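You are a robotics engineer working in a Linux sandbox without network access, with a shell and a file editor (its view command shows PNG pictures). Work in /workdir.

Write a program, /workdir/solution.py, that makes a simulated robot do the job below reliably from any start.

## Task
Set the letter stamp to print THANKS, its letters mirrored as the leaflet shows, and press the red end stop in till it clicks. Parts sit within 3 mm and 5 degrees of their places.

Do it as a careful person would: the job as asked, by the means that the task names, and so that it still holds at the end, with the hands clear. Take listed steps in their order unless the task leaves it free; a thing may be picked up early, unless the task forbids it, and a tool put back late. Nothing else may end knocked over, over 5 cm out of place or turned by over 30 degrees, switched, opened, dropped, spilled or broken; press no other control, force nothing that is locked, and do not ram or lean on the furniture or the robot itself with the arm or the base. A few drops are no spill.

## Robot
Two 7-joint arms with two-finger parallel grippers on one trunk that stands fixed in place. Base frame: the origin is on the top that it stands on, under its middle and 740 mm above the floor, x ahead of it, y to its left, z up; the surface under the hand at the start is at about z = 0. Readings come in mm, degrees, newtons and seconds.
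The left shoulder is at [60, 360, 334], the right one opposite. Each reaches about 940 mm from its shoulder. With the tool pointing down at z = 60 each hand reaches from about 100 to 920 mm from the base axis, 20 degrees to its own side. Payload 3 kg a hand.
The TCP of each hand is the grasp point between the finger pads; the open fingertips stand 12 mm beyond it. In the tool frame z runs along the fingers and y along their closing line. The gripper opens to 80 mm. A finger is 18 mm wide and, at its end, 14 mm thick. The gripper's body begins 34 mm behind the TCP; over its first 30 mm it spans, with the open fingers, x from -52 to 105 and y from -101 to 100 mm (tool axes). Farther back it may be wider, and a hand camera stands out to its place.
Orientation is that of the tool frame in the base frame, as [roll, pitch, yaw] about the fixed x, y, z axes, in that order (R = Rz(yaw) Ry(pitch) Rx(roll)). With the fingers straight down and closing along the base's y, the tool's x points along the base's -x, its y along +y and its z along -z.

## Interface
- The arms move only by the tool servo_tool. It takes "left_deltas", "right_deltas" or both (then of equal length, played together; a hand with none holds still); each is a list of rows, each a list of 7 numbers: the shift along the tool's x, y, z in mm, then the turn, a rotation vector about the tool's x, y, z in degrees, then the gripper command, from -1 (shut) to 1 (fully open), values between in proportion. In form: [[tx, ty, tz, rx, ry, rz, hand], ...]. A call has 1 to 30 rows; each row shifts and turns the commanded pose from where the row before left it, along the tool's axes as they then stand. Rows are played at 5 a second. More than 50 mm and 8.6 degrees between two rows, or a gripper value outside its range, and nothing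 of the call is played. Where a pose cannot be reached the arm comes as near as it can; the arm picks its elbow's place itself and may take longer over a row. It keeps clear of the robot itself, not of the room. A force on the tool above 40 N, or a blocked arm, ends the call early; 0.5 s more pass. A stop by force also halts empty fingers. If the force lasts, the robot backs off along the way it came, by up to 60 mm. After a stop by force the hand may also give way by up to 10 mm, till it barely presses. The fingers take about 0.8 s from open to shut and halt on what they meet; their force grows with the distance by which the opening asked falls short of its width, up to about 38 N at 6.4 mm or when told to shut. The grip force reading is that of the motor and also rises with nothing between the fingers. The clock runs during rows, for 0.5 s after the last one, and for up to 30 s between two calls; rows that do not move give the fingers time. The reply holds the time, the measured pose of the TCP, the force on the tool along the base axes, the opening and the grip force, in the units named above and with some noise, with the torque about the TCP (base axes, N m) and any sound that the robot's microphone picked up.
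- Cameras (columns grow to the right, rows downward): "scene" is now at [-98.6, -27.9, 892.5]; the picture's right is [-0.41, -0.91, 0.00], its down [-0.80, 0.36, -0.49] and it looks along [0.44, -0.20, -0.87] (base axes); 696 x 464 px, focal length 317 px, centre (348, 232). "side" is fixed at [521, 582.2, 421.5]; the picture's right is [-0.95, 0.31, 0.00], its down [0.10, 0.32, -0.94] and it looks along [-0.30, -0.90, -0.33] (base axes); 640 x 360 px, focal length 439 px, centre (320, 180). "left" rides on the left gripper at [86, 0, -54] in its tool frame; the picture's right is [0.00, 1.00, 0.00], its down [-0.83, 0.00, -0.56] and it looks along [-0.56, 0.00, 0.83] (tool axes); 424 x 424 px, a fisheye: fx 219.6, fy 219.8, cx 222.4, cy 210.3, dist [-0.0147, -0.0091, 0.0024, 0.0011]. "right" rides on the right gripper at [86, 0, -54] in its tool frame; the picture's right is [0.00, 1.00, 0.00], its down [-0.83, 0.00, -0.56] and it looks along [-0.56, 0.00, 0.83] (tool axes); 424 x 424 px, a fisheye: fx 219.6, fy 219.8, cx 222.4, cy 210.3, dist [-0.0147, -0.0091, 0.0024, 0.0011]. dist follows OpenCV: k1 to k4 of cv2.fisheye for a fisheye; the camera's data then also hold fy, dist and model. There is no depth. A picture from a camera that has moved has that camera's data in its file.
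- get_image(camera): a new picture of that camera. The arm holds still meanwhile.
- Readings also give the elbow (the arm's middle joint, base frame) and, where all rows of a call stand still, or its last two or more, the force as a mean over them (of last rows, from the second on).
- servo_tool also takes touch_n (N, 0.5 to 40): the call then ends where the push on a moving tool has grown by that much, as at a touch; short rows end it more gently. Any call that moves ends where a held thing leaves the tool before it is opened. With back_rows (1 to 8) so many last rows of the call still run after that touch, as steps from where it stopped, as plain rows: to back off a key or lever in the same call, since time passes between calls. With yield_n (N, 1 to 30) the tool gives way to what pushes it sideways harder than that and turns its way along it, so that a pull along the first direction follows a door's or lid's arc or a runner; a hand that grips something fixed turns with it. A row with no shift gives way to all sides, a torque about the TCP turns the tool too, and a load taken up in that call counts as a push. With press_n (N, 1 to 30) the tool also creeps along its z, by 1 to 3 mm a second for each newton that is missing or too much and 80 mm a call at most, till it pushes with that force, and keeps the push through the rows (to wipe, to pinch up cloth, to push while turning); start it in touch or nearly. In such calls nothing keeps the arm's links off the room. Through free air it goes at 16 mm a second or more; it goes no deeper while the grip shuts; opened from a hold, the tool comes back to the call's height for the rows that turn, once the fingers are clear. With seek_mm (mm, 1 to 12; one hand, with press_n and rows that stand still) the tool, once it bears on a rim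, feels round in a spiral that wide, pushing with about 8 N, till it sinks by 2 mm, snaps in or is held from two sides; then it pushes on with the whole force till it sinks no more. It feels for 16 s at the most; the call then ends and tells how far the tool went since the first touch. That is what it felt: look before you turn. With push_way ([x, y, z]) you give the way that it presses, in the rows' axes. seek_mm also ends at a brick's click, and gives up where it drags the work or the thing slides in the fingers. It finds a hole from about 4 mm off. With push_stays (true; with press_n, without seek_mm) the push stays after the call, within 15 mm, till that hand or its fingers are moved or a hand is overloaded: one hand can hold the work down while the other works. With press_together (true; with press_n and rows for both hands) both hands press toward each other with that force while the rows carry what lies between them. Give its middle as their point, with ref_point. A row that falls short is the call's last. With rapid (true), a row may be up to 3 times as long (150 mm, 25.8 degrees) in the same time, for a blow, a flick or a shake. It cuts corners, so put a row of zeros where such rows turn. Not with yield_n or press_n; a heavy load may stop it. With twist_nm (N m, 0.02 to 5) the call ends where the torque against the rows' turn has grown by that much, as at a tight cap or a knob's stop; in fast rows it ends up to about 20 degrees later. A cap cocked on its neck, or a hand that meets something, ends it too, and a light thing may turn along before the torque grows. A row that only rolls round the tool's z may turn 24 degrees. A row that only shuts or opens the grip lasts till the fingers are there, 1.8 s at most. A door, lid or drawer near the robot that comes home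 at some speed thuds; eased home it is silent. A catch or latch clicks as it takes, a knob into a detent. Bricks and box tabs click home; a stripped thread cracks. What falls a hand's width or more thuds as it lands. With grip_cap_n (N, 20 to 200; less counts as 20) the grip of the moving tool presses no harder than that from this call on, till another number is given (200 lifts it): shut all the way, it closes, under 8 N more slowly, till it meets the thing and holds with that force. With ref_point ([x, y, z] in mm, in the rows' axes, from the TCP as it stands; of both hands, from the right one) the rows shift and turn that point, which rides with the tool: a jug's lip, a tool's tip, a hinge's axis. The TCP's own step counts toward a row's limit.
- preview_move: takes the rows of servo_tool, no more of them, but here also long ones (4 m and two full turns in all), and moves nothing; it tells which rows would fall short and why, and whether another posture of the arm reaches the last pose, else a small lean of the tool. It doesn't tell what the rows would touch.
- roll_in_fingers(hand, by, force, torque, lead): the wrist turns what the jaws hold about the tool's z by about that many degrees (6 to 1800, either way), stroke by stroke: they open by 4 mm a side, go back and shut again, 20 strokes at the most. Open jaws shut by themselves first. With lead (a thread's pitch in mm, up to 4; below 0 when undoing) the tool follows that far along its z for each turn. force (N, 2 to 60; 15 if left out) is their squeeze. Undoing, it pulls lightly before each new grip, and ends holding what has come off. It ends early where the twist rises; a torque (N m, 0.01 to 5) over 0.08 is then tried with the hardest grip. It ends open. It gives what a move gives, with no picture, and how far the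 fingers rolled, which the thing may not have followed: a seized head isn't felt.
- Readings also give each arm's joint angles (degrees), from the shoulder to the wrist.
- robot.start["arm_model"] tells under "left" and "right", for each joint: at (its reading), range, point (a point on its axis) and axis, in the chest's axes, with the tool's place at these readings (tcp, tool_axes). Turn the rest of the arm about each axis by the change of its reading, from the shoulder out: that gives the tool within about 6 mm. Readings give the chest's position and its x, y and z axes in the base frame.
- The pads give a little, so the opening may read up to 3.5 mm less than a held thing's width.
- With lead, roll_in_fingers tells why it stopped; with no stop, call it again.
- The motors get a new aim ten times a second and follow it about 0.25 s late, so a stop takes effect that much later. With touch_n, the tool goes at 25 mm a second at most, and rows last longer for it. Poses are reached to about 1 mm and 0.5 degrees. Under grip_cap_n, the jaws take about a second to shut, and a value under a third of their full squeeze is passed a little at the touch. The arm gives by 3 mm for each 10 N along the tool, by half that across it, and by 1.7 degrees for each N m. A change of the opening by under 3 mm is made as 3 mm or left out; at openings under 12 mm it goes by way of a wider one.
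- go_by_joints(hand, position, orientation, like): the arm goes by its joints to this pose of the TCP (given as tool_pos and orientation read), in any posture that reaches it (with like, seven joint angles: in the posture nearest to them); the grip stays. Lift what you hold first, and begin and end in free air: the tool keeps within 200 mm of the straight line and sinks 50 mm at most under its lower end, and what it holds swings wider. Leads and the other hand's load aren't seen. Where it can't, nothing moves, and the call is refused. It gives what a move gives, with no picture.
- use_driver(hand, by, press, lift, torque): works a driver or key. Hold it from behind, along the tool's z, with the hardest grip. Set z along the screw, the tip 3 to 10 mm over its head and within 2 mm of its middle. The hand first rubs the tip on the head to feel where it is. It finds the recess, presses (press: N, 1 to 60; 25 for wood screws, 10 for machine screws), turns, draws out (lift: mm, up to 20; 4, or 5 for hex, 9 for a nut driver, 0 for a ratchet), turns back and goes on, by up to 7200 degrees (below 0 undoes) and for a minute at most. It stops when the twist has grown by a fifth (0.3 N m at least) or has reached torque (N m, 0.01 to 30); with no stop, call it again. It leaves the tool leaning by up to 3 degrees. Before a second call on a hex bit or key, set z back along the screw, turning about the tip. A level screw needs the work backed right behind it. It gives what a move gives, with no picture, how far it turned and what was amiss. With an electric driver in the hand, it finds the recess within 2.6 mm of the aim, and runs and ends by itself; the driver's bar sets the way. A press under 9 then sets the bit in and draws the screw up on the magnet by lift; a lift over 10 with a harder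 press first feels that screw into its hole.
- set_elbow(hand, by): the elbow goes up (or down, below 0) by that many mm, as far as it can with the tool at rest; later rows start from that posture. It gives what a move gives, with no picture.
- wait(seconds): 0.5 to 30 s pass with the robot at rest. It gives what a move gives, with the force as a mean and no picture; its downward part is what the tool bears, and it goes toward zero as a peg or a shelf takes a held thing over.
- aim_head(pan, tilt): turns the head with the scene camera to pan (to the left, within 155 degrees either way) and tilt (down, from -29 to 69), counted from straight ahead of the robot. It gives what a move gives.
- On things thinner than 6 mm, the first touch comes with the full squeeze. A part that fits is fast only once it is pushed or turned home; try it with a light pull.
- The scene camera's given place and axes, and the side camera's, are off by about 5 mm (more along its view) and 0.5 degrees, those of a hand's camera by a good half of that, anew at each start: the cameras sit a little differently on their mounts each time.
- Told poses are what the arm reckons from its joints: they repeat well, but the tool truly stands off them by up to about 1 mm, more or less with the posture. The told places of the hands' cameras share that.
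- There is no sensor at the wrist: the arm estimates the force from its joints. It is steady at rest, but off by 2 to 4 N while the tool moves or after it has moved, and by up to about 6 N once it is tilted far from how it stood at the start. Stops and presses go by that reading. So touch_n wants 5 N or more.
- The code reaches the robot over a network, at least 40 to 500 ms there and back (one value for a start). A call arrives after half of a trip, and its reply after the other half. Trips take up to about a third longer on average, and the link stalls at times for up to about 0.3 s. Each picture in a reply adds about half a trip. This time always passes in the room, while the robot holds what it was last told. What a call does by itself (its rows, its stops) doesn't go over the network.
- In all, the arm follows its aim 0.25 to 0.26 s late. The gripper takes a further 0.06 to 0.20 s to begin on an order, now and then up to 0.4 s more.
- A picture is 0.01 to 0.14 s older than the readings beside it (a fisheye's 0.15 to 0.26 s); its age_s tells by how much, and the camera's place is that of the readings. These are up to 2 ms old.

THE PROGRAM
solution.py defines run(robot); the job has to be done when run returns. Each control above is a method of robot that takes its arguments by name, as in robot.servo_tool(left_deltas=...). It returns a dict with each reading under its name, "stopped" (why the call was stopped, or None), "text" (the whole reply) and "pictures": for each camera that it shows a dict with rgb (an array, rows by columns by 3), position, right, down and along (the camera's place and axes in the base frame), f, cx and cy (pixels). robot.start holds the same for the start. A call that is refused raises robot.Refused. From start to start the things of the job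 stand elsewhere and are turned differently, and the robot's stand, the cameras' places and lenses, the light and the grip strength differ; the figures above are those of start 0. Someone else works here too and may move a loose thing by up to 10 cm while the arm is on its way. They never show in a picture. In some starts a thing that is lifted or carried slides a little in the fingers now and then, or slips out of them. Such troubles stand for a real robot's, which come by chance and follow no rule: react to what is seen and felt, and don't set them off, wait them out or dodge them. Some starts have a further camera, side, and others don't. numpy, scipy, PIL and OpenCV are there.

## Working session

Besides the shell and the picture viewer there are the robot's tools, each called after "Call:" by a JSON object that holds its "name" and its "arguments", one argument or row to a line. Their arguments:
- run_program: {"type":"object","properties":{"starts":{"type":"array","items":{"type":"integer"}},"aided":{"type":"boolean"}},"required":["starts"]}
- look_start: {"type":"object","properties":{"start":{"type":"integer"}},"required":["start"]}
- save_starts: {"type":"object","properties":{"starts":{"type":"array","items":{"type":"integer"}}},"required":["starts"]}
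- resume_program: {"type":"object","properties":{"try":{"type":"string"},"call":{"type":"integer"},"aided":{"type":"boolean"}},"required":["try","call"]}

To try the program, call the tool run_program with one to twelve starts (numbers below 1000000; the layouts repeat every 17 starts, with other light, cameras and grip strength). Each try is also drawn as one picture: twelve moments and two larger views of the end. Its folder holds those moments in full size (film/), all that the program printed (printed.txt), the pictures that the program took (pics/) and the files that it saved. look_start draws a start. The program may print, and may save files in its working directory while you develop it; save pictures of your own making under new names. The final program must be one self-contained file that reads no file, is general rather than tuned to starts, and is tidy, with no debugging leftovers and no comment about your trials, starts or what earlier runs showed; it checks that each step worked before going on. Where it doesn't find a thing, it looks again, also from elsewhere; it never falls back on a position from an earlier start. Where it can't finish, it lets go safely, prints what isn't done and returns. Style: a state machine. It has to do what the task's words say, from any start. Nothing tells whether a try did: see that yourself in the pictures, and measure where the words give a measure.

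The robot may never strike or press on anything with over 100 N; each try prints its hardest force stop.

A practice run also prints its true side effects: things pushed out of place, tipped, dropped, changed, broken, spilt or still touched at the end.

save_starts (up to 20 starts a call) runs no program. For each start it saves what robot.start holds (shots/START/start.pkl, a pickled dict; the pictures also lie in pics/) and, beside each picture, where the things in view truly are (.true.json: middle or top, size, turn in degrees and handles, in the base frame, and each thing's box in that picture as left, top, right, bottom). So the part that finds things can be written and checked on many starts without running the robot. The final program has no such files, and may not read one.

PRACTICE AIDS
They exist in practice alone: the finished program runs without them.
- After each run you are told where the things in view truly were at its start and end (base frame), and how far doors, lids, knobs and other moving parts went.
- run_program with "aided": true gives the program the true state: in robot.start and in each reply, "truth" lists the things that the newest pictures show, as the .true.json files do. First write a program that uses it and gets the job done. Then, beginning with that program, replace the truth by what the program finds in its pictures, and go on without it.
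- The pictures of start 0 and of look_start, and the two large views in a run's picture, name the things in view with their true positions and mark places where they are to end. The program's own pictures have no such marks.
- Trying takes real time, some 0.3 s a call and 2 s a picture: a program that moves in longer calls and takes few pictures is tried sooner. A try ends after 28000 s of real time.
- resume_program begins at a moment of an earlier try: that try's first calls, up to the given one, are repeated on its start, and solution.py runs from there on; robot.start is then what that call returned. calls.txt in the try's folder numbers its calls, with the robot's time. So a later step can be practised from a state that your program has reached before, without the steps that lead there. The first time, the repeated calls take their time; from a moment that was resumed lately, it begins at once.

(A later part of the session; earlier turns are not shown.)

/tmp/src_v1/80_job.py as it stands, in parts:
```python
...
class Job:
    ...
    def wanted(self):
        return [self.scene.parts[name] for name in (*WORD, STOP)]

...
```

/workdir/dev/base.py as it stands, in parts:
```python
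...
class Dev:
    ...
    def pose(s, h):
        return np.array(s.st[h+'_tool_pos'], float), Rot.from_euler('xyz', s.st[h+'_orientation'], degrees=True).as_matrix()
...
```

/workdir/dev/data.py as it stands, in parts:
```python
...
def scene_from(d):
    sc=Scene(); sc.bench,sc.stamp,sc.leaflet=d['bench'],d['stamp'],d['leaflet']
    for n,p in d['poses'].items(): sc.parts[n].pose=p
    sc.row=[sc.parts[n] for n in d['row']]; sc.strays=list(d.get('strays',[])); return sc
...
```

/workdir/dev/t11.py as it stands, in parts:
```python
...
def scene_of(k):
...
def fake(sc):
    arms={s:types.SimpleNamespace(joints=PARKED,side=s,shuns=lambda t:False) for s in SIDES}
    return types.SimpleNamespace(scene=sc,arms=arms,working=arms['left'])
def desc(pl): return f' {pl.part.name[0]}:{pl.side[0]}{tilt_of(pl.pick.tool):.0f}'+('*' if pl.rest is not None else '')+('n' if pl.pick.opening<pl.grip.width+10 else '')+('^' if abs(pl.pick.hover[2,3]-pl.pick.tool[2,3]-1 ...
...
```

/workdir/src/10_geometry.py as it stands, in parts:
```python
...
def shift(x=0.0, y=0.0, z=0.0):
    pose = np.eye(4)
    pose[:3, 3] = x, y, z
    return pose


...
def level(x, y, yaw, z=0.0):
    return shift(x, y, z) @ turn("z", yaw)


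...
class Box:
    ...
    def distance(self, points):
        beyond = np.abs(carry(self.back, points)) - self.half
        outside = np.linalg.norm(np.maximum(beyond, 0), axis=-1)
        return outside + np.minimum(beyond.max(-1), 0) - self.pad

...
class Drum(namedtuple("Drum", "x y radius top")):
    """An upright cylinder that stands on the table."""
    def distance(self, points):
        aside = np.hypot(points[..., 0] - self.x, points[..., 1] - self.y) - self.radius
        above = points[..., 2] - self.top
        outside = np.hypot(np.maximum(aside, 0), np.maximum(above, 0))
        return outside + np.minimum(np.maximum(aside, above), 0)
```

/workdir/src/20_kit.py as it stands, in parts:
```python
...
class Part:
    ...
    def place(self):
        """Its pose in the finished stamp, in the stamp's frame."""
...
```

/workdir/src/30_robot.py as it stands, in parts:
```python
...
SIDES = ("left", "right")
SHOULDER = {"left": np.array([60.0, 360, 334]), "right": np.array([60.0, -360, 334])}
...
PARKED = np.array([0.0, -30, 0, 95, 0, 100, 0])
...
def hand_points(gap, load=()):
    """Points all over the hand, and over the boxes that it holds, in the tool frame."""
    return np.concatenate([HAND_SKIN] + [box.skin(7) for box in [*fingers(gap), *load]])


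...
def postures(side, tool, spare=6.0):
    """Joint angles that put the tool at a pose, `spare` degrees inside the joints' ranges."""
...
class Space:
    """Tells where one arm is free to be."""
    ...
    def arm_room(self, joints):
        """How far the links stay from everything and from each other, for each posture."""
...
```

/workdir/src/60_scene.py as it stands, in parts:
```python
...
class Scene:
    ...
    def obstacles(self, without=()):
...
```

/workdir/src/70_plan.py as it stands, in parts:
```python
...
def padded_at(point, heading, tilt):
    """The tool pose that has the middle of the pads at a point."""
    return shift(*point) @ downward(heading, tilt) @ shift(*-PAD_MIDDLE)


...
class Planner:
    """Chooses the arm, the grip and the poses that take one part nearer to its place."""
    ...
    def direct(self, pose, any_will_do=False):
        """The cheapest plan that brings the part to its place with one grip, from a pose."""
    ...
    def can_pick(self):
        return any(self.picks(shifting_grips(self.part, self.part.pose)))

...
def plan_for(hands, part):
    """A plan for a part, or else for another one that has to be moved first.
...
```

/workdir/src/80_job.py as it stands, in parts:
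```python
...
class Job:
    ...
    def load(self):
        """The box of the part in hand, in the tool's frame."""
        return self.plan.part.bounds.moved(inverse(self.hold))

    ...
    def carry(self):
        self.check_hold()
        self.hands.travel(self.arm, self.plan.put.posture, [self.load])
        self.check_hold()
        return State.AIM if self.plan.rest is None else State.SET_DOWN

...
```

Call:
{"name": "run_program", "arguments": {
  "starts": [400,401,402,403,404,405,406,407,408,409,410,411]
}}

```text
start 400: the program ran to its end; ended at 268 s after 185 calls; force stops 0; side effects: none; picture: runs/017_start400/film.png
truly, at the start (base frame, mm): letter t block middle [237.0, -246.0, 15.0], turned 170.0 degrees; letter h block middle [162.0, -184.0, 15.0], turned -130.0 degrees; letter a block middle [442.0, -195.0, 15.0], turned -149.0 degrees; letter n block middle [439.0, 55.0, 15.0], turned 161.0 degrees; letter k block middle [228.0, -134.0, 15.0], turned -146.0 degrees; letter s block middle [335.0, -30.0, 15.0], turned -152.0 degrees; end stop middle [332.0, 94.0, 8.0], turned 85.0 degrees; letter r block middle [265.0, -377.0, 15.0], turned -86.0 degrees; stamp holder middle [325.0, -172.0, 41.0], turned -90.0 degrees; stamp leaflet middle [600.0, -218.0, 133.0], turned -92.0 degrees; letter e block middle [335.0, 38.0, 15.0], turned -96.0 degrees; gold diamond middle [410.0, 213.0, 13.0], turned -96.0 degrees; beige diamond middle [335.0, 213.0, 8.0], turned -83.0 degrees
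truly, at the end (base frame, mm): letter t block middle [326.0, -240.0, 79.0], turned -90.0 degrees; letter h block middle [325.0, -218.0, 79.0], turned -90.0 degrees; letter a block middle [326.0, -193.0, 79.0], turned -90.0 degrees; letter n block middle [326.0, -167.0, 79.0], turned -90.0 degrees; letter k block middle [325.0, -143.0, 79.0], turned -90.0 degrees; letter s block middle [326.0, -122.0, 79.0], turned -90.0 degrees; end stop middle [325.0, -103.0, 71.0], turned 89.0 degrees
The letter T is in the slot.
The letter H is in the slot.
The letter A is in the slot.
The letter N is in the slot.
The letter K is in the slot.
The letter S is in the slot.
The end stop is in the slot.
Done: the stamp is set to THANKS and its end stop has clicked.

start 401: the program ran to its end; ended at 510 s after 297 calls; force stops 0; side effects: none; picture: runs/017_start401/film.png
truly, at the start (base frame, mm): letter t block middle [161.0, -576.0, 15.0], turned -126.0 degrees; letter h block middle [444.0, -475.0, 15.0], turned -37.0 degrees; letter a block middle [418.0, -612.0, 15.0], turned 117.0 degrees; letter n block middle [355.0, -218.0, 15.0], turned -58.0 degrees; letter k block middle [439.0, -364.0, 15.0], turned 73.0 degrees; letter s block middle [219.0, -476.0, 15.0], turned 47.0 degrees; end stop middle [217.0, -340.0, 8.0], turned 40.0 degrees; sample mosaic middle [567.0, 148.0, 68.0], turned -90.0 degrees; gold diamond middle [410.0, -2.0, 13.0], turned -111.0 degrees; gold diamond middle [410.0, -87.0, 13.0], turned -96.0 degrees; letter r block middle [265.0, -677.0, 15.0], turned -86.0 degrees; gold diamond middle [335.0, -2.0, 13.0], turned -101.0 degrees; beige diamond middle [335.0, -87.0, 8.0], turned -83.0 degrees
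truly, at the end (base frame, mm): letter t block middle [325.0, -539.0, 79.0], turned -90.0 degrees; letter h block middle [325.0, -517.0, 79.0], turned -90.0 degrees; letter a block middle [325.0, -492.0, 79.0], turned -90.0 degrees; letter n block middle [325.0, -466.0, 79.0], turned -90.0 degrees; letter k block middle [325.0, -443.0, 79.0], turned -90.0 degrees; letter s block middle [325.0, -422.0, 79.0], turned -90.0 degrees; end stop middle [325.0, -403.0, 71.0], turned 90.0 degrees
The letter T is in the slot.
The letter H is in the slot.
The letter A is in the slot.
GRIP: the fingers missed the letter N
The letter N is in the slot.
The letter K is in the slot.
The letter S is in the slot.
The end stop is in the slot.
Done: the stamp is set to THANKS and its end stop has clicked.

start 402: the program ran to its end; ended at 412 s after 236 calls; force stops 0; side effects: none; picture: runs/017_start402/film.png
truly, at the start (base frame, mm): letter t block middle [246.0, -124.0, 15.0], turned -128.0 degrees; letter h block middle [193.0, -213.0, 15.0], turned 133.0 degrees; letter a block middle [369.0, -476.0, 15.0], turned -62.0 degrees; letter n block middle [194.0, -25.0, 15.0], turned -6.0 degrees; letter k block middle [362.0, -35.0, 15.0], turned 75.0 degrees; letter s block middle [490.0, 62.0, 15.0], turned 77.0 degrees; end stop middle [177.0, -121.0, 8.0], turned 100.0 degrees; stamp leaflet middle [550.0, -223.0, 133.0], turned -100.0 degrees; letter r block middle [265.0, -377.0, 15.0], turned -86.0 degrees; stamp holder middle [325.0, -172.0, 41.0], turned -90.0 degrees; letter e block middle [335.0, 38.0, 15.0], turned -96.0 degrees
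truly, at the end (base frame, mm): letter t block middle [326.0, -240.0, 79.0], turned -90.0 degrees; letter h block middle [326.0, -218.0, 79.0], turned 90.0 degrees; letter a block middle [326.0, -193.0, 79.0], turned -90.0 degrees; letter n block middle [326.0, -167.0, 79.0], turned 90.0 degrees; letter k block middle [326.0, -143.0, 79.0], turned -90.0 degrees; letter s block middle [326.0, -123.0, 79.0], turned -90.0 degrees; end stop middle [326.0, -103.0, 71.0], turned 90.0 degrees
The letter T is in the slot.
GRIP: the fingers missed the letter H
The letter H is in the slot.
The letter A is in the slot.
The letter N is in the slot.
The letter K is in the slot.
The letter S is in the slot.
The end stop is in the slot.
Done: the stamp is set to THANKS and its end stop has clicked.

start 403: the program ran to its end; ended at 427 s after 237 calls; force stops 0; side effects: none; picture: runs/017_start403/film.png
truly, at the start (base frame, mm): letter t block middle [468.0, -84.0, 15.0], turned -121.0 degrees; letter h block middle [259.0, -258.0, 15.0], turned 41.0 degrees; letter a block middle [376.0, -454.0, 15.0], turned 59.0 degrees; letter n block middle [471.0, 60.0, 15.0], turned -57.0 degrees; letter k block middle [451.0, -151.0, 15.0], turned -23.0 degrees; letter s block middle [471.0, -233.0, 15.0], turned -54.0 degrees; end stop middle [164.0, -202.0, 8.0], turned -128.0 degrees; letter r block middle [265.0, -377.0, 15.0], turned -86.0 degrees; stamp holder middle [325.0, -172.0, 41.0], turned -90.0 degrees; stamp leaflet middle [605.0, -268.0, 133.0], turned -90.0 degrees; letter e block middle [335.0, 38.0, 15.0], turned -96.0 degrees
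truly, at the end (base frame, mm): letter t block middle [324.0, -239.0, 79.0], turned -90.0 degrees; letter h block middle [324.0, -217.0, 79.0], turned 90.0 degrees; letter a block middle [325.0, -192.0, 79.0], turned -90.0 degrees; letter n block middle [324.0, -167.0, 79.0], turned -90.0 degrees; letter k block middle [325.0, -143.0, 79.0], turned -90.0 degrees; letter s block middle [325.0, -123.0, 79.0], turned -90.0 degrees; end stop middle [325.0, -103.0, 71.0], turned 89.0 degrees
The letter T is in the slot.
The letter H is in the slot.
The letter A is in the slot.
The letter N is in the slot.
The letter K is in the slot.
The letter S is in the slot.
The end stop is in the slot.
Done: the stamp is set to THANKS and its end stop has clicked.

start 404: the program ran to its end; ended at 467 s after 274 calls; force stops 0; side effects: none; picture: runs/017_start404/film.png
truly, at the start (base frame, mm): letter t block middle [440.0, -48.0, 15.0], turned 56.0 degrees; letter h block middle [184.0, -437.0, 15.0], turned 91.0 degrees; letter a block middle [351.0, -539.0, 15.0], turned -140.0 degrees; letter n block middle [246.0, -329.0, 15.0], turned -103.0 degrees; letter k block middle [160.0, -234.0, 15.0], turned -74.0 degrees; letter s block middle [222.0, -210.0, 15.0], turned -50.0 degrees; end stop middle [399.0, -217.0, 8.0], turned 2.0 degrees; letter r block middle [265.0, -477.0, 15.0], turned -86.0 degrees; stamp leaflet middle [596.0, -148.0, 133.0], turned -83.0 degrees; stamp holder middle [325.0, -272.0, 41.0], turned -90.0 degrees; letter e block middle [335.0, -62.0, 15.0], turned -96.0 degrees; gold diamond middle [410.0, 113.0, 13.0], turned -96.0 degrees; beige diamond middle [335.0, 113.0, 8.0], turned -83.0 degrees; gold diamond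 middle [410.0, 198.0, 13.0], turned -111.0 degrees
truly, at the end (base frame, mm): letter t block middle [326.0, -340.0, 79.0], turned -90.0 degrees; letter h block middle [326.0, -318.0, 79.0], turned -90.0 degrees; letter a block middle [326.0, -293.0, 79.0], turned -90.0 degrees; letter n block middle [326.0, -267.0, 79.0], turned -90.0 degrees; letter k block middle [326.0, -243.0, 79.0], turned -90.0 degrees; letter s block middle [326.0, -223.0, 79.0], turned -90.0 degrees; end stop middle [326.0, -203.0, 71.0], turned 90.0 degrees
The letter T is in the slot.
The letter H is in the slot.
The letter A is in the slot.
The letter N is in the slot.
The letter K is in the slot.
The letter S is in the slot.
The end stop is in the slot.
Done: the stamp is set to THANKS and its end stop has clicked.

start 405: the program ran to its end; ended at 337 s after 218 calls; force stops 0; side effects: none; picture: runs/017_start405/film.png
truly, at the start (base frame, mm): letter t block middle [243.0, 30.0, 15.0], turned 69.0 degrees; letter h block middle [179.0, -204.0, 15.0], turned 41.0 degrees; letter a block middle [407.0, -269.0, 15.0], turned -8.0 degrees; letter n block middle [236.0, -83.0, 15.0], turned 157.0 degrees; letter k block middle [403.0, -136.0, 15.0], turned 72.0 degrees; letter s block middle [340.0, 88.0, 15.0], turned 126.0 degrees; end stop middle [305.0, -28.0, 8.0], turned 77.0 degrees; stamp leaflet middle [598.0, -167.0, 133.0], turned -83.0 degrees; letter r block middle [265.0, -377.0, 15.0], turned -86.0 degrees; stamp holder middle [325.0, -172.0, 41.0], turned -90.0 degrees; gold diamond middle [410.0, 213.0, 13.0], turned -96.0 degrees; letter e block middle [335.0, 38.0, 15.0], turned -96.0 degrees
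truly, at the end (base frame, mm): letter t block middle [325.0, -239.0, 79.0], turned -90.0 degrees; letter h block middle [325.0, -217.0, 79.0], turned 90.0 degrees; letter a block middle [325.0, -192.0, 79.0], turned -90.0 degrees; letter n block middle [325.0, -167.0, 79.0], turned 90.0 degrees; letter k block middle [325.0, -143.0, 79.0], turned -90.0 degrees; letter s block middle [325.0, -123.0, 79.0], turned -90.0 degrees; end stop middle [325.0, -103.0, 71.0], turned 91.0 degrees
The letter T is in the slot.
The letter H is in the slot.
The letter A is in the slot.
The letter N is in the slot.
The letter K is in the slot.
The letter S is in the slot.
The end stop is in the slot.
Done: the stamp is set to THANKS and its end stop has clicked.

start 406: the program ran to its end; ended at 379 s after 219 calls; force stops 0; side effects: none; picture: runs/017_start406/film.png
truly, at the start (base frame, mm): letter t block middle [352.0, -329.0, 15.0], turned -103.0 degrees; letter h block middle [191.0, -322.0, 15.0], turned 170.0 degrees; letter a block middle [221.0, -124.0, 15.0], turned -63.0 degrees; letter n block middle [185.0, -58.0, 15.0], turned -172.0 degrees; letter k block middle [244.0, -300.0, 15.0], turned -164.0 degrees; letter s block middle [258.0, -211.0, 15.0], turned -176.0 degrees; end stop middle [294.0, -21.0, 8.0], turned 101.0 degrees; stamp leaflet middle [594.0, -51.0, 133.0], turned -92.0 degrees; letter r block middle [265.0, -377.0, 15.0], turned -86.0 degrees; stamp holder middle [325.0, -172.0, 41.0], turned -90.0 degrees; letter e block middle [335.0, 38.0, 15.0], turned -96.0 degrees; gold diamond middle [410.0, 213.0, 13.0], turned -96.0 degrees
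truly, at the end (base frame, mm): letter t block middle [326.0, -239.0, 79.0], turned -90.0 degrees; letter h block middle [325.0, -217.0, 79.0], turned -90.0 degrees; letter a block middle [326.0, -192.0, 79.0], turned -90.0 degrees; letter n block middle [325.0, -167.0, 79.0], turned -90.0 degrees; letter k block middle [326.0, -143.0, 79.0], turned -90.0 degrees; letter s block middle [325.0, -123.0, 79.0], turned -90.0 degrees; end stop middle [325.0, -103.0, 71.0], turned 91.0 degrees
The letter T is in the slot.
The letter H is in the slot.
The letter A is in the slot.
The letter N is in the slot.
The letter K is in the slot.
The letter S is in the slot.
The end stop is in the slot.
Done: the stamp is set to THANKS and its end stop has clicked.

start 407: the program ran to its end; ended at 453 s after 270 calls; force stops 0; side effects: none; picture: runs/017_start407/film.png
truly, at the start (base frame, mm): letter t block middle [146.0, -217.0, 15.0], turned 107.0 degrees; letter h block middle [389.0, -178.0, 15.0], turned -129.0 degrees; letter a block middle [445.0, -121.0, 15.0], turned 102.0 degrees; letter n block middle [111.0, -16.0, 15.0], turned -156.0 degrees; letter k block middle [395.0, -226.0, 15.0], turned -73.0 degrees; letter s block middle [397.0, -79.0, 15.0], turned -165.0 degrees; end stop middle [235.0, 76.0, 8.0], turned -165.0 degrees; stamp leaflet middle [615.0, -173.0, 133.0], turned -91.0 degrees; letter r block middle [265.0, -377.0, 15.0], turned -86.0 degrees; stamp holder middle [325.0, -172.0, 41.0], turned -90.0 degrees; letter e block middle [335.0, 38.0, 15.0], turned -96.0 degrees; gold diamond middle [410.0, 213.0, 13.0], turned -96.0 degrees
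truly, at the end (base frame, mm): letter t block middle [326.0, -240.0, 79.0], turned -90.0 degrees; letter h block middle [326.0, -218.0, 79.0], turned 90.0 degrees; letter a block middle [326.0, -193.0, 79.0], turned -90.0 degrees; letter n block middle [326.0, -167.0, 79.0], turned -90.0 degrees; letter k block middle [326.0, -143.0, 79.0], turned -90.0 degrees; letter s block middle [326.0, -123.0, 79.0], turned -90.0 degrees; end stop middle [326.0, -103.0, 71.0], turned 90.0 degrees
The letter T is in the slot.
The letter H is in the slot.
The letter A is in the slot.
The letter N is in the slot.
The letter K is in the slot.
The letter S is in the slot.
The end stop is in the slot.
Done: the stamp is set to THANKS and its end stop has clicked.

start 408: the program ran to its end; ended at 686 s after 367 calls; force stops 0; side effects: none; picture: runs/017_start408/film.png
truly, at the start (base frame, mm): letter t block middle [189.0, -255.0, 15.0], turned -29.0 degrees; letter h block middle [254.0, -324.0, 15.0], turned -157.0 degrees; letter a block middle [427.0, -137.0, 15.0], turned -96.0 degrees; letter n block middle [414.0, -225.0, 15.0], turned 54.0 degrees; letter k block middle [340.0, -370.0, 15.0], turned 7.0 degrees; letter s block middle [410.0, -317.0, 15.0], turned 27.0 degrees; end stop middle [393.0, 58.0, 8.0], turned 105.0 degrees; stamp leaflet middle [605.0, -103.0, 133.0], turned -90.0 degrees; letter r block middle [265.0, -377.0, 15.0], turned -86.0 degrees; stamp holder middle [325.0, -172.0, 41.0], turned -90.0 degrees; letter e block middle [335.0, 38.0, 15.0], turned -96.0 degrees; gold diamond middle [410.0, 213.0, 13.0], turned -96.0 degrees
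truly, at the end (base frame, mm): letter t block middle [326.0, -239.0, 79.0], turned -90.0 degrees; letter h block middle [326.0, -217.0, 79.0], turned -90.0 degrees; letter a block middle [326.0, -192.0, 79.0], turned -90.0 degrees; letter n block middle [325.0, -167.0, 79.0], turned 90.0 degrees; letter k block middle [326.0, -143.0, 79.0], turned -90.0 degrees; letter s block middle [325.0, -122.0, 79.0], turned -90.0 degrees; end stop middle [326.0, -103.0, 71.0], turned 90.0 degrees
GRIP: the fingers missed the letter T
The letter T is in the slot.
GRIP: the left arm was stopped: stopped in row 8 (left hand): the held thing left the tool; the commanded pose is now the measured one
The letter H is in the slot.
The letter A is in the slot.
SET_DOWN: the left arm was stopped: stopped in row 5 (left hand): the held thing left the tool; the commanded pose is now the measured one
SET_DOWN: the left arm was stopped: stopped in row 6 (left hand): the held thing left the tool; the commanded pose is now the measured one
GRIP: the fingers missed the letter N
The letter N is in the slot.
The letter K is in the slot.
The letter S is in the slot.
The end stop is in the slot.
Done: the stamp is set to THANKS and its end stop has clicked.

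start 409: the program ran to its end; ended at 819 s after 495 calls; force stops 0; side effects: none; picture: runs/017_start409/film.png
truly, at the start (base frame, mm): letter t block middle [228.0, -47.0, 15.0], turned -57.0 degrees; letter h block middle [364.0, -178.0, 15.0], turned 53.0 degrees; letter a block middle [393.0, -290.0, 15.0], turned 151.0 degrees; letter n block middle [151.0, -219.0, 15.0], turned 151.0 degrees; letter k block middle [288.0, -384.0, 15.0], turned 23.0 degrees; letter s block middle [129.0, -26.0, 15.0], turned 39.0 degrees; end stop middle [128.0, -147.0, 8.0], turned -29.0 degrees; stamp leaflet middle [537.0, -108.0, 133.0], turned -91.0 degrees; letter r block middle [215.0, -427.0, 15.0], turned -86.0 degrees; stamp holder middle [275.0, -222.0, 41.0], turned -90.0 degrees; letter e block middle [285.0, -12.0, 15.0], turned -96.0 degrees; gold diamond middle [360.0, 163.0, 13.0], turned -96.0 degrees
truly, at the end (base frame, mm): letter t block middle [276.0, -290.0, 79.0], turned -90.0 degrees; letter h block middle [276.0, -268.0, 79.0], turned 90.0 degrees; letter a block middle [276.0, -243.0, 79.0], turned -90.0 degrees; letter n block middle [276.0, -217.0, 79.0], turned 90.0 degrees; letter k block middle [276.0, -193.0, 79.0], turned -90.0 degrees; letter s block middle [275.0, -172.0, 79.0], turned -90.0 degrees; end stop middle [276.0, -153.0, 71.0], turned 90.0 degrees
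The letter T is in the slot.
GRIP: the left arm was stopped: stopped in row 7 (left hand): the held thing left the tool; the commanded pose is now the measured one
GRIP: the left arm was stopped: stopped in row 5 (left hand): the held thing left the tool; the commanded pose is now the measured one
GRIP: the right arm was stopped: stopped in row 7 (right hand): the held thing left the tool; the commanded pose is now the measured one
GRIP: the fingers missed the letter H
GRIP: the fingers missed the letter H
GRIP: the fingers missed the letter H
The letter H is in the slot.
The letter A is in the slot.
The letter N is in the slot.
GRIP: the left arm was stopped: stopped in row 9 (left hand): the held thing left the tool; the commanded pose is now the measured one
The letter K is in the slot.
CARRY: the left arm was stopped: stopped (left hand): the held thing left the tool; the commanded pose is now the measured one
The letter S is in the slot.
The end stop is in the slot.
Done: the stamp is set to THANKS and its end stop has clicked.

start 410: the program ran to its end; ended at 327 s after 222 calls; force stops 0; side effects: none; picture: runs/017_start410/film.png
truly, at the start (base frame, mm): letter t block middle [250.0, -265.0, 15.0], turned -130.0 degrees; letter h block middle [274.0, -320.0, 15.0], turned 81.0 degrees; letter a block middle [353.0, -392.0, 15.0], turned 2.0 degrees; letter n block middle [217.0, -35.0, 15.0], turned -173.0 degrees; letter k block middle [295.0, -500.0, 15.0], turned -81.0 degrees; letter s block middle [249.0, -143.0, 15.0], turned -22.0 degrees; end stop middle [282.0, -41.0, 8.0], turned 11.0 degrees; stamp holder middle [325.0, -172.0, 41.0], turned -90.0 degrees; letter r block middle [265.0, -377.0, 15.0], turned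 -86.0 degrees; stamp leaflet middle [589.0, -263.0, 133.0], turned -100.0 degrees; letter e block middle [335.0, 38.0, 15.0], turned -96.0 degrees; gold diamond middle [410.0, 213.0, 13.0], turned -96.0 degrees
truly, at the end (base frame, mm): letter t block middle [326.0, -239.0, 79.0], turned -90.0 degrees; letter h block middle [326.0, -217.0, 79.0], turned 90.0 degrees; letter a block middle [326.0, -192.0, 79.0], turned -90.0 degrees; letter n block middle [326.0, -167.0, 79.0], turned 90.0 degrees; letter k block middle [326.0, -143.0, 79.0], turned -90.0 degrees; letter s block middle [326.0, -123.0, 79.0], turned -90.0 degrees; end stop middle [326.0, -103.0, 71.0], turned 91.0 degrees
GRIP: the fingers missed the letter T
The letter T is in the slot.
The letter H is in the slot.
The letter A is in the slot.
The letter N is in the slot.
The letter K is in the slot.
The letter S is in the slot.
The end stop is in the slot.
Done: the stamp is set to THANKS and its end stop has clicked.

start 411: the program ran to its end; ended at 554 s after 145 calls; force stops 0; side effects: none; picture: runs/017_start411/film.png
truly, at the start (base frame, mm): letter t block middle [205.0, -116.0, 15.0], turned 6.0 degrees; letter h block middle [221.0, -392.0, 15.0], turned 176.0 degrees; letter a block middle [433.0, -240.0, 15.0], turned -32.0 degrees; letter n block middle [278.0, 72.0, 15.0], turned -161.0 degrees; letter k block middle [315.0, -375.0, 15.0], turned 116.0 degrees; letter s block middle [145.0, -244.0, 15.0], turned -48.0 degrees; end stop middle [429.0, -136.0, 8.0], turned 127.0 degrees; stamp leaflet middle [600.0, -240.0, 133.0], turned -92.0 degrees; letter r block middle [265.0, -377.0, 15.0], turned -86.0 degrees; stamp holder middle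 [325.0, -172.0, 41.0], turned -90.0 degrees; letter e block middle [335.0, 38.0, 15.0], turned -96.0 degrees; gold diamond middle [410.0, 213.0, 13.0], turned -96.0 degrees
truly, at the end (base frame, mm): letter t block middle [325.0, -239.0, 79.0], turned -90.0 degrees; letter h block middle [210.0, -487.0, 15.0], turned 175.0 degrees; letter a block middle [433.0, -240.0, 15.0], turned -32.0 degrees; letter n block middle [278.0, 72.0, 15.0], turned -161.0 degrees; letter k block middle [315.0, -375.0, 15.0], turned 116.0 degrees; letter s block middle [145.0, -244.0, 15.0], turned -48.0 degrees; end stop middle [429.0, -136.0, 8.0], turned 127.0 degrees
The letter T is in the slot.
GRIP: the fingers missed the letter H
CHOOSE: no hand reaches the letter H
CHOOSE: no hand reaches the letter H
CHOOSE: no hand reaches the letter H
CHOOSE: no hand reaches the letter H
CHOOSE: no hand reaches the letter H
CHOOSE: no hand reaches the letter H
CHOOSE: no hand reaches the letter H
CHOOSE: no hand reaches the letter H
CHOOSE: no hand reaches the letter H
CHOOSE: no hand reaches the letter H
CHOOSE: no hand reaches the letter H
CHOOSE: no hand reaches the letter H
CHOOSE: no hand reaches the letter H
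CHOOSE: no hand reaches the letter H
CHOOSE: no hand reaches the letter H
CHOOSE: no hand reaches the letter H
CHOOSE: no hand reaches the letter H
CHOOSE: no hand reaches the letter H
CHOOSE: no hand reaches the letter H
CHOOSE: no hand reaches the letter H
CHOOSE: no hand reaches the letter H
CHOOSE: no hand reaches the letter H
CHOOSE: no hand reaches the letter H
CHOOSE: no hand reaches the letter H
CHOOSE: no hand reaches the letter H
CHOOSE: no hand reaches the letter H
CHOOSE: no hand reaches the letter H
CHOOSE: no hand reaches the letter H
CHOOSE: no hand reaches the letter H
CHOOSE: no hand reaches the letter H
Not done: the letter H is not in its place; the letter A is not in its place; the letter N is not in its place; the letter K is not in its place; the letter S is not in its place; the end stop is not in its place; the end stop has not clicked.
```

```bash
cd /workdir; cp -r src dev/src_v5; grep -E "SETBACK|  plan " runs/017_start409/trace.txt | cut -c1-130 | sed 's/  */ /g' | sed -n 3,22p; grep -B7 "missed the letter H" runs/017_start409/trace.txt | grep "#\|look\|SETB" | sed 's/q\[.*\]//; s/  */ /g' | cut -c1-150 | tail -14
cat > dev/t37.py <<'E'
exec(open('dev/t11.py').read().split("if __name__")[0])
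V=load('017_start411'); d=V[-1]; sc=scene_from(d); part=sc.parts['H']; part.pose=pose=level(210,-487,175,12); sc.strays=[]
for side in SIDES:
  print(side)
  for tilt in (-32,-18,0,20,40,53):
    row=[]
    for h in range(-5,355,30):
        tool=padded_at((*pose[:2,3],21),h,tilt)
        sp=Space(side,sc.obstacles(without=(part,)),PARKED); P=carry(tool,hand_points(42))
        env=min(b.distance(P).min() for b in sp.all_boxes)
        J=postures(side,tool); ar=sp.arm_room(J).max() if len(J) else -99
        row.append(f'{h}:{env:.0f}/{ar:.0f}' if env>-12 else '.')
    print(tilt,' '.join(row))
E
python3 dev/t37.py
```

```text
 SETBACK the left arm was stopped: stopped in row 7 (left hand): the held thing left the tool; the commanded pose is now the meas
 plan H left stage tilt 30 [ 422.6 -212.2 17. ] 63 up [ 0. 0. -1.] -> [ 393.8 -401.2 28.5] 30
 SETBACK the left arm was stopped: stopped in row 5 (left hand): the held thing left the tool; the commanded pose is now the meas
 plan H left stage tilt 30 [ 421.2 -202.3 12. ] 172 up [-1. 0. 0.] -> [ 393.8 -401.2 23.5] 30
 plan H right stage tilt -32 [ 396.3 -402.6 13. ] -121 up [0. 1. 0.] -> [ 398.1 -403.7 19.8] 48
 SETBACK the right arm was stopped: stopped in row 7 (right hand): the held thing left the tool; the commanded pose is now the me
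 plan H right stage tilt -32 [ 405.3 -375.3 17. ] 140 up [ 0. 0. -1.] -> [ 397.8 -403.5 19.7] 48
 SETBACK the fingers missed the letter H
 plan H right stage tilt -32 [ 400.7 -380.1 17. ] 141 up [ 0. 0. -1.] -> [ 397.8 -403.5 19.7] 48
 SETBACK the fingers missed the letter H
 plan H right stage tilt -32 [ 401.9 -381.5 17. ] 141 up [ 0. 0. -1.] -> [ 397.8 -403.5 19.7] 48
 SETBACK the fingers missed the letter H
 plan H right stage tilt -32 [ 403.5 -380.6 17. ] 51 up [ 0. 0. -1.] -> [ 397.6 -403.4 19.7] 48
 plan H right stage tilt 20 [ 388.5 -401.9 12. ] 58 up [-1. 0. 0.] -> [ 396.2 -403.4 23.8] 20
 plan H right stage tilt -32 [ 395.7 -402.9 13. ] 32 up [0. 1. 0.] -> [ 398.1 -403.7 19.8] 48
 plan H right slot tilt 12 [ 396.9 -402.6 12. ] 60 up [0. 0. 1.] -> [ 275.5 -266. 90.6] 12
 plan A left slot tilt 0 [ 393.3 -289.8 12. ] 151 up [0. 0. 1.] -> [ 275.3 -241.6 89. ] 0
 plan N left stage tilt 30 [ 150.5 -219.4 12. ] 152 up [0. 0. 1.] -> [195. -81.4 24.5] 30
 plan N left slot tilt 0 [194.3 -82.9 12. ] 1 up [0. 0. 1.] -> [ 275.8 -216.3 89. ] 0
 plan K left stage tilt 10 [ 288.6 -384.4 12. ] 22 up [0. 0. 1.] -> [ 375.1 -381.7 24.9] 10
 #131 t207 r [ 398.1 -383.9 120.2] rel[162.6 122.3 120.2] h-128 t-32 gap36.2 F[ 0.1 -1.4 0.8] 
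 #132 t208 r [ 398.2 -383.7 120.3] rel[162.4 122.4 120.3] h-128 t-32 gap36.2 F[ 0.1 -1.4 0.8] 
 look 21 (call 133)
 #134 t210 r [ 399.1 -384.8 65.2] rel[163.5 123.3 65.2] h-129 t-32 gap36.2 F[-0.7 -1.1 1.1] 
 #135 t213 r [ 399. -384.6 20.9] rel[163.3 123.2 20.9] h-129 t-32 gap36.2 F[-0.7 -1.1 1. ] 
 #136 t214 r [ 399. -384.7 21. ] rel[163.4 123.2 21. ] h-129 t-32 gap28.2 F[-0.6 -1.3 1.3] 
 SETBACK the fingers missed the letter H
 #140 t224 r [ 399.1 -385. 120.4] rel[163.7 123.3 120.4] h-129 t-32 gap36.2 F[-0.2 -1.8 0.8] 
 #141 t224 r [ 399.1 -384.9 120.4] rel[163.6 123.3 120.4] h-129 t-32 gap36.2 F[-0.3 -1.8 0.9] 
 look 22 (call 142)
 #143 t227 r [ 401. -383.8 65.1] rel[162.5 125.2 65.1] h-129 t-32 gap36.2 F[ 0. -1.7 0.9] 
 #144 t229 r [ 401.1 -383.9 21.2] rel[162.6 125.3 21.2] h-129 t-32 gap36.2 F[-0.6 -1.5 0.6] 
 #145 t230 r [ 401.1 -383.9 21.3] rel[162.6 125.3 21.3] h-129 t-32 gap28.2 F[-0.4 -1.5 0.7] 
 SETBACK the fingers missed the letter H
left
-32 . . . . . . . . . . . .
-18 . . . . . . . . . . . .
0 . . . 85:-6/-99 . . . . . . . .
20 . . . . . . . . . . . .
40 . . . . . . . . . . . .
53 . . . . . . . . . . . .
right
-32 . . . . . . . . . . . .
-18 . . . . . . . . . . . .
0 . . . 85:-6/-61 . . . . . . . .
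20 . . . . . . . . . . . .
40 . . . . . . . . . . . .
53 . . . . . . . . . . . .
```

```bash
cd /workdir && cat > dev/t38.py <<'E'
exec(open('dev/t11.py').read().split("if __name__")[0])
# how often a displaced part cannot be picked
def case(seed):
    rng=np.random.default_rng(seed); k=seed%17; sc=scene_of(k); i=rng.integers(7); part=sc.wanted[i]
    for p in sc.wanted[:i]: p.pose=sc.stamp@p.place(); sc.row.append(p)
    if part.pose is None: return None
    obs=sc.obstacles(without=(part,))+[s for x,y,z in SHOULDER.values() for s in (Drum(x,y,75,100),)]+[Drum(0,0,48,50)]
    for _ in range(50):
        a,r=rng.uniform(0,2*np.pi),rng.uniform(55,100); pose=shift(r*np.cos(a),r*np.sin(a))@part.pose
        if min(o.distance(pose[:3,3]) for o in obs)>24 and pose[0,3]>20: part.pose=pose; return sc,part,k
if __name__=='__main__':
  n=[0,0,0]
  for seed in range(int(sys.argv[1]),int(sys.argv[2])):
    c=case(seed)
    if not c: continue
    sc,part,k=c; H=fake(sc); P=Planner(H,part); n[0]+=1
    if P.can_pick() or P.direct(part.pose,True): continue
    n[1]+=1; t0=time.time(); pl=plan_for(H,part)
    n[2]+=pl is None
    print(seed,k,part.name,part.pose[:2,3].round(),desc(pl) if pl else 'NONE',f'{time.time()-t0:.0f}s',flush=True)
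  print(n)
E
(timeout 560 python3 dev/t38.py 0 250 > /tmp/a.txt & timeout 560 python3 dev/t38.py 250 500 > /tmp/b.txt; wait); cat /tmp/a.txt /tmp/b.txt
```

```text
1 1 N [ 210. -238.]  N:l-8* 18s
64 13 N [ 189. -337.] NONE 18s
87 2 K [ 221. -491.] NONE 11s
103 1 N [ 211. -291.]  N:l-8* 18s
113 11 A [ 446. -477.] NONE 13s
115 13 K [ 184. -284.]  K:l-25* 17s
132 13 S [ 252. -293.]  S:l0* 16s
146 10 end stop [ 159. -292.] NONE 12s
173 3 S [  77. -247.] NONE 9s
185 15 H [ 139. -276.] NONE 15s
197 10 end stop [ 233. -432.]  e:r10*^ 15s
198 11 A [ 287. -514.]  A:r-35*^ 12s
202 15 H [ 165. -385.] NONE 14s
217 13 S [ 208. -297.]  S:l-8* 16s
234 13 N [ 182. -308.]  N:l-35* 18s
244 6 end stop [ 88. -42.]  e:l45* 10s
[250, 16, 7]
255 0 H [ 165. -311.] NONE 15s
268 13 K [  65. -248.] NONE 11s
280 8 A [ 180. -383.]  A:l-35*^ 14s
299 10 S [ 177. -438.]  S:r55*^ 17s
302 13 S [ 195. -306.] NONE 15s
303 14 A [ 393. -178.]  K:l30* 4s
308 2 K [ 229. -501.] NONE 11s
324 1 N [ 180. -267.] NONE 16s
328 5 H [ 141. -293.] NONE 15s
337 14 A [ 384. -182.]  K:l0* 3s
389 15 H [ 160. -371.] NONE 14s
391 0 H [ 178. -352.]  H:l-35*^ 15s
394 3 H [ 199. -478.] NONE 13s
422 14 H [ 151. -272.]  H:l-35* 15s
428 3 H [ 154. -440.] NONE 14s
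445 3 H [ 158. -467.] NONE 13s
474 15 H [ 125. -263.]  H:l55*^ 16s
[250, 17, 10]
```

```bash
cd /workdir && cat dev/t16.py | head -20; python3 dev/t16.py 017_start409 402 -380 12 19 24 v/a.png
```

```text
exec(open('dev/data.py').read())
from PIL import Image
run=sys.argv[1]; P=np.array(list(map(float,sys.argv[2:5]))); V=load(run); ims=[]
for i in range(int(sys.argv[5]),int(sys.argv[6])):
    d=V[i]; v=view_of(d)
    if not v.shows(P[None],scene_from(d).fixtures())[0]: continue
    dist=np.linalg.norm(P-v.eye)
    if dist>380: continue
    way=unit(P-v.eye); right=unit(np.cross(way,[0,0,1.])); 
    s=np.linspace(-30,30,260); g=P+s[None,:,None]*right+s[:,None,None]*np.cross(way,right)
    im=np.ascontiguousarray(u8(v.sample(v.pixels(g),np.asarray(d['picture']['rgb'],np.float32))))
    cv2.putText(im,f"{i} d{dist:.0f} el{np.degrees(np.arcsin(-way[2])):.0f}",(5,20),0,0.6,(255,255,0),2); ims.append(im)
c=6
while len(ims)%c: ims.append(0*ims[0])
Image.fromarray(np.vstack([np.hstack(ims[k:k+c]) for k in range(0,len(ims),c)])).save(sys.argv[7])
```

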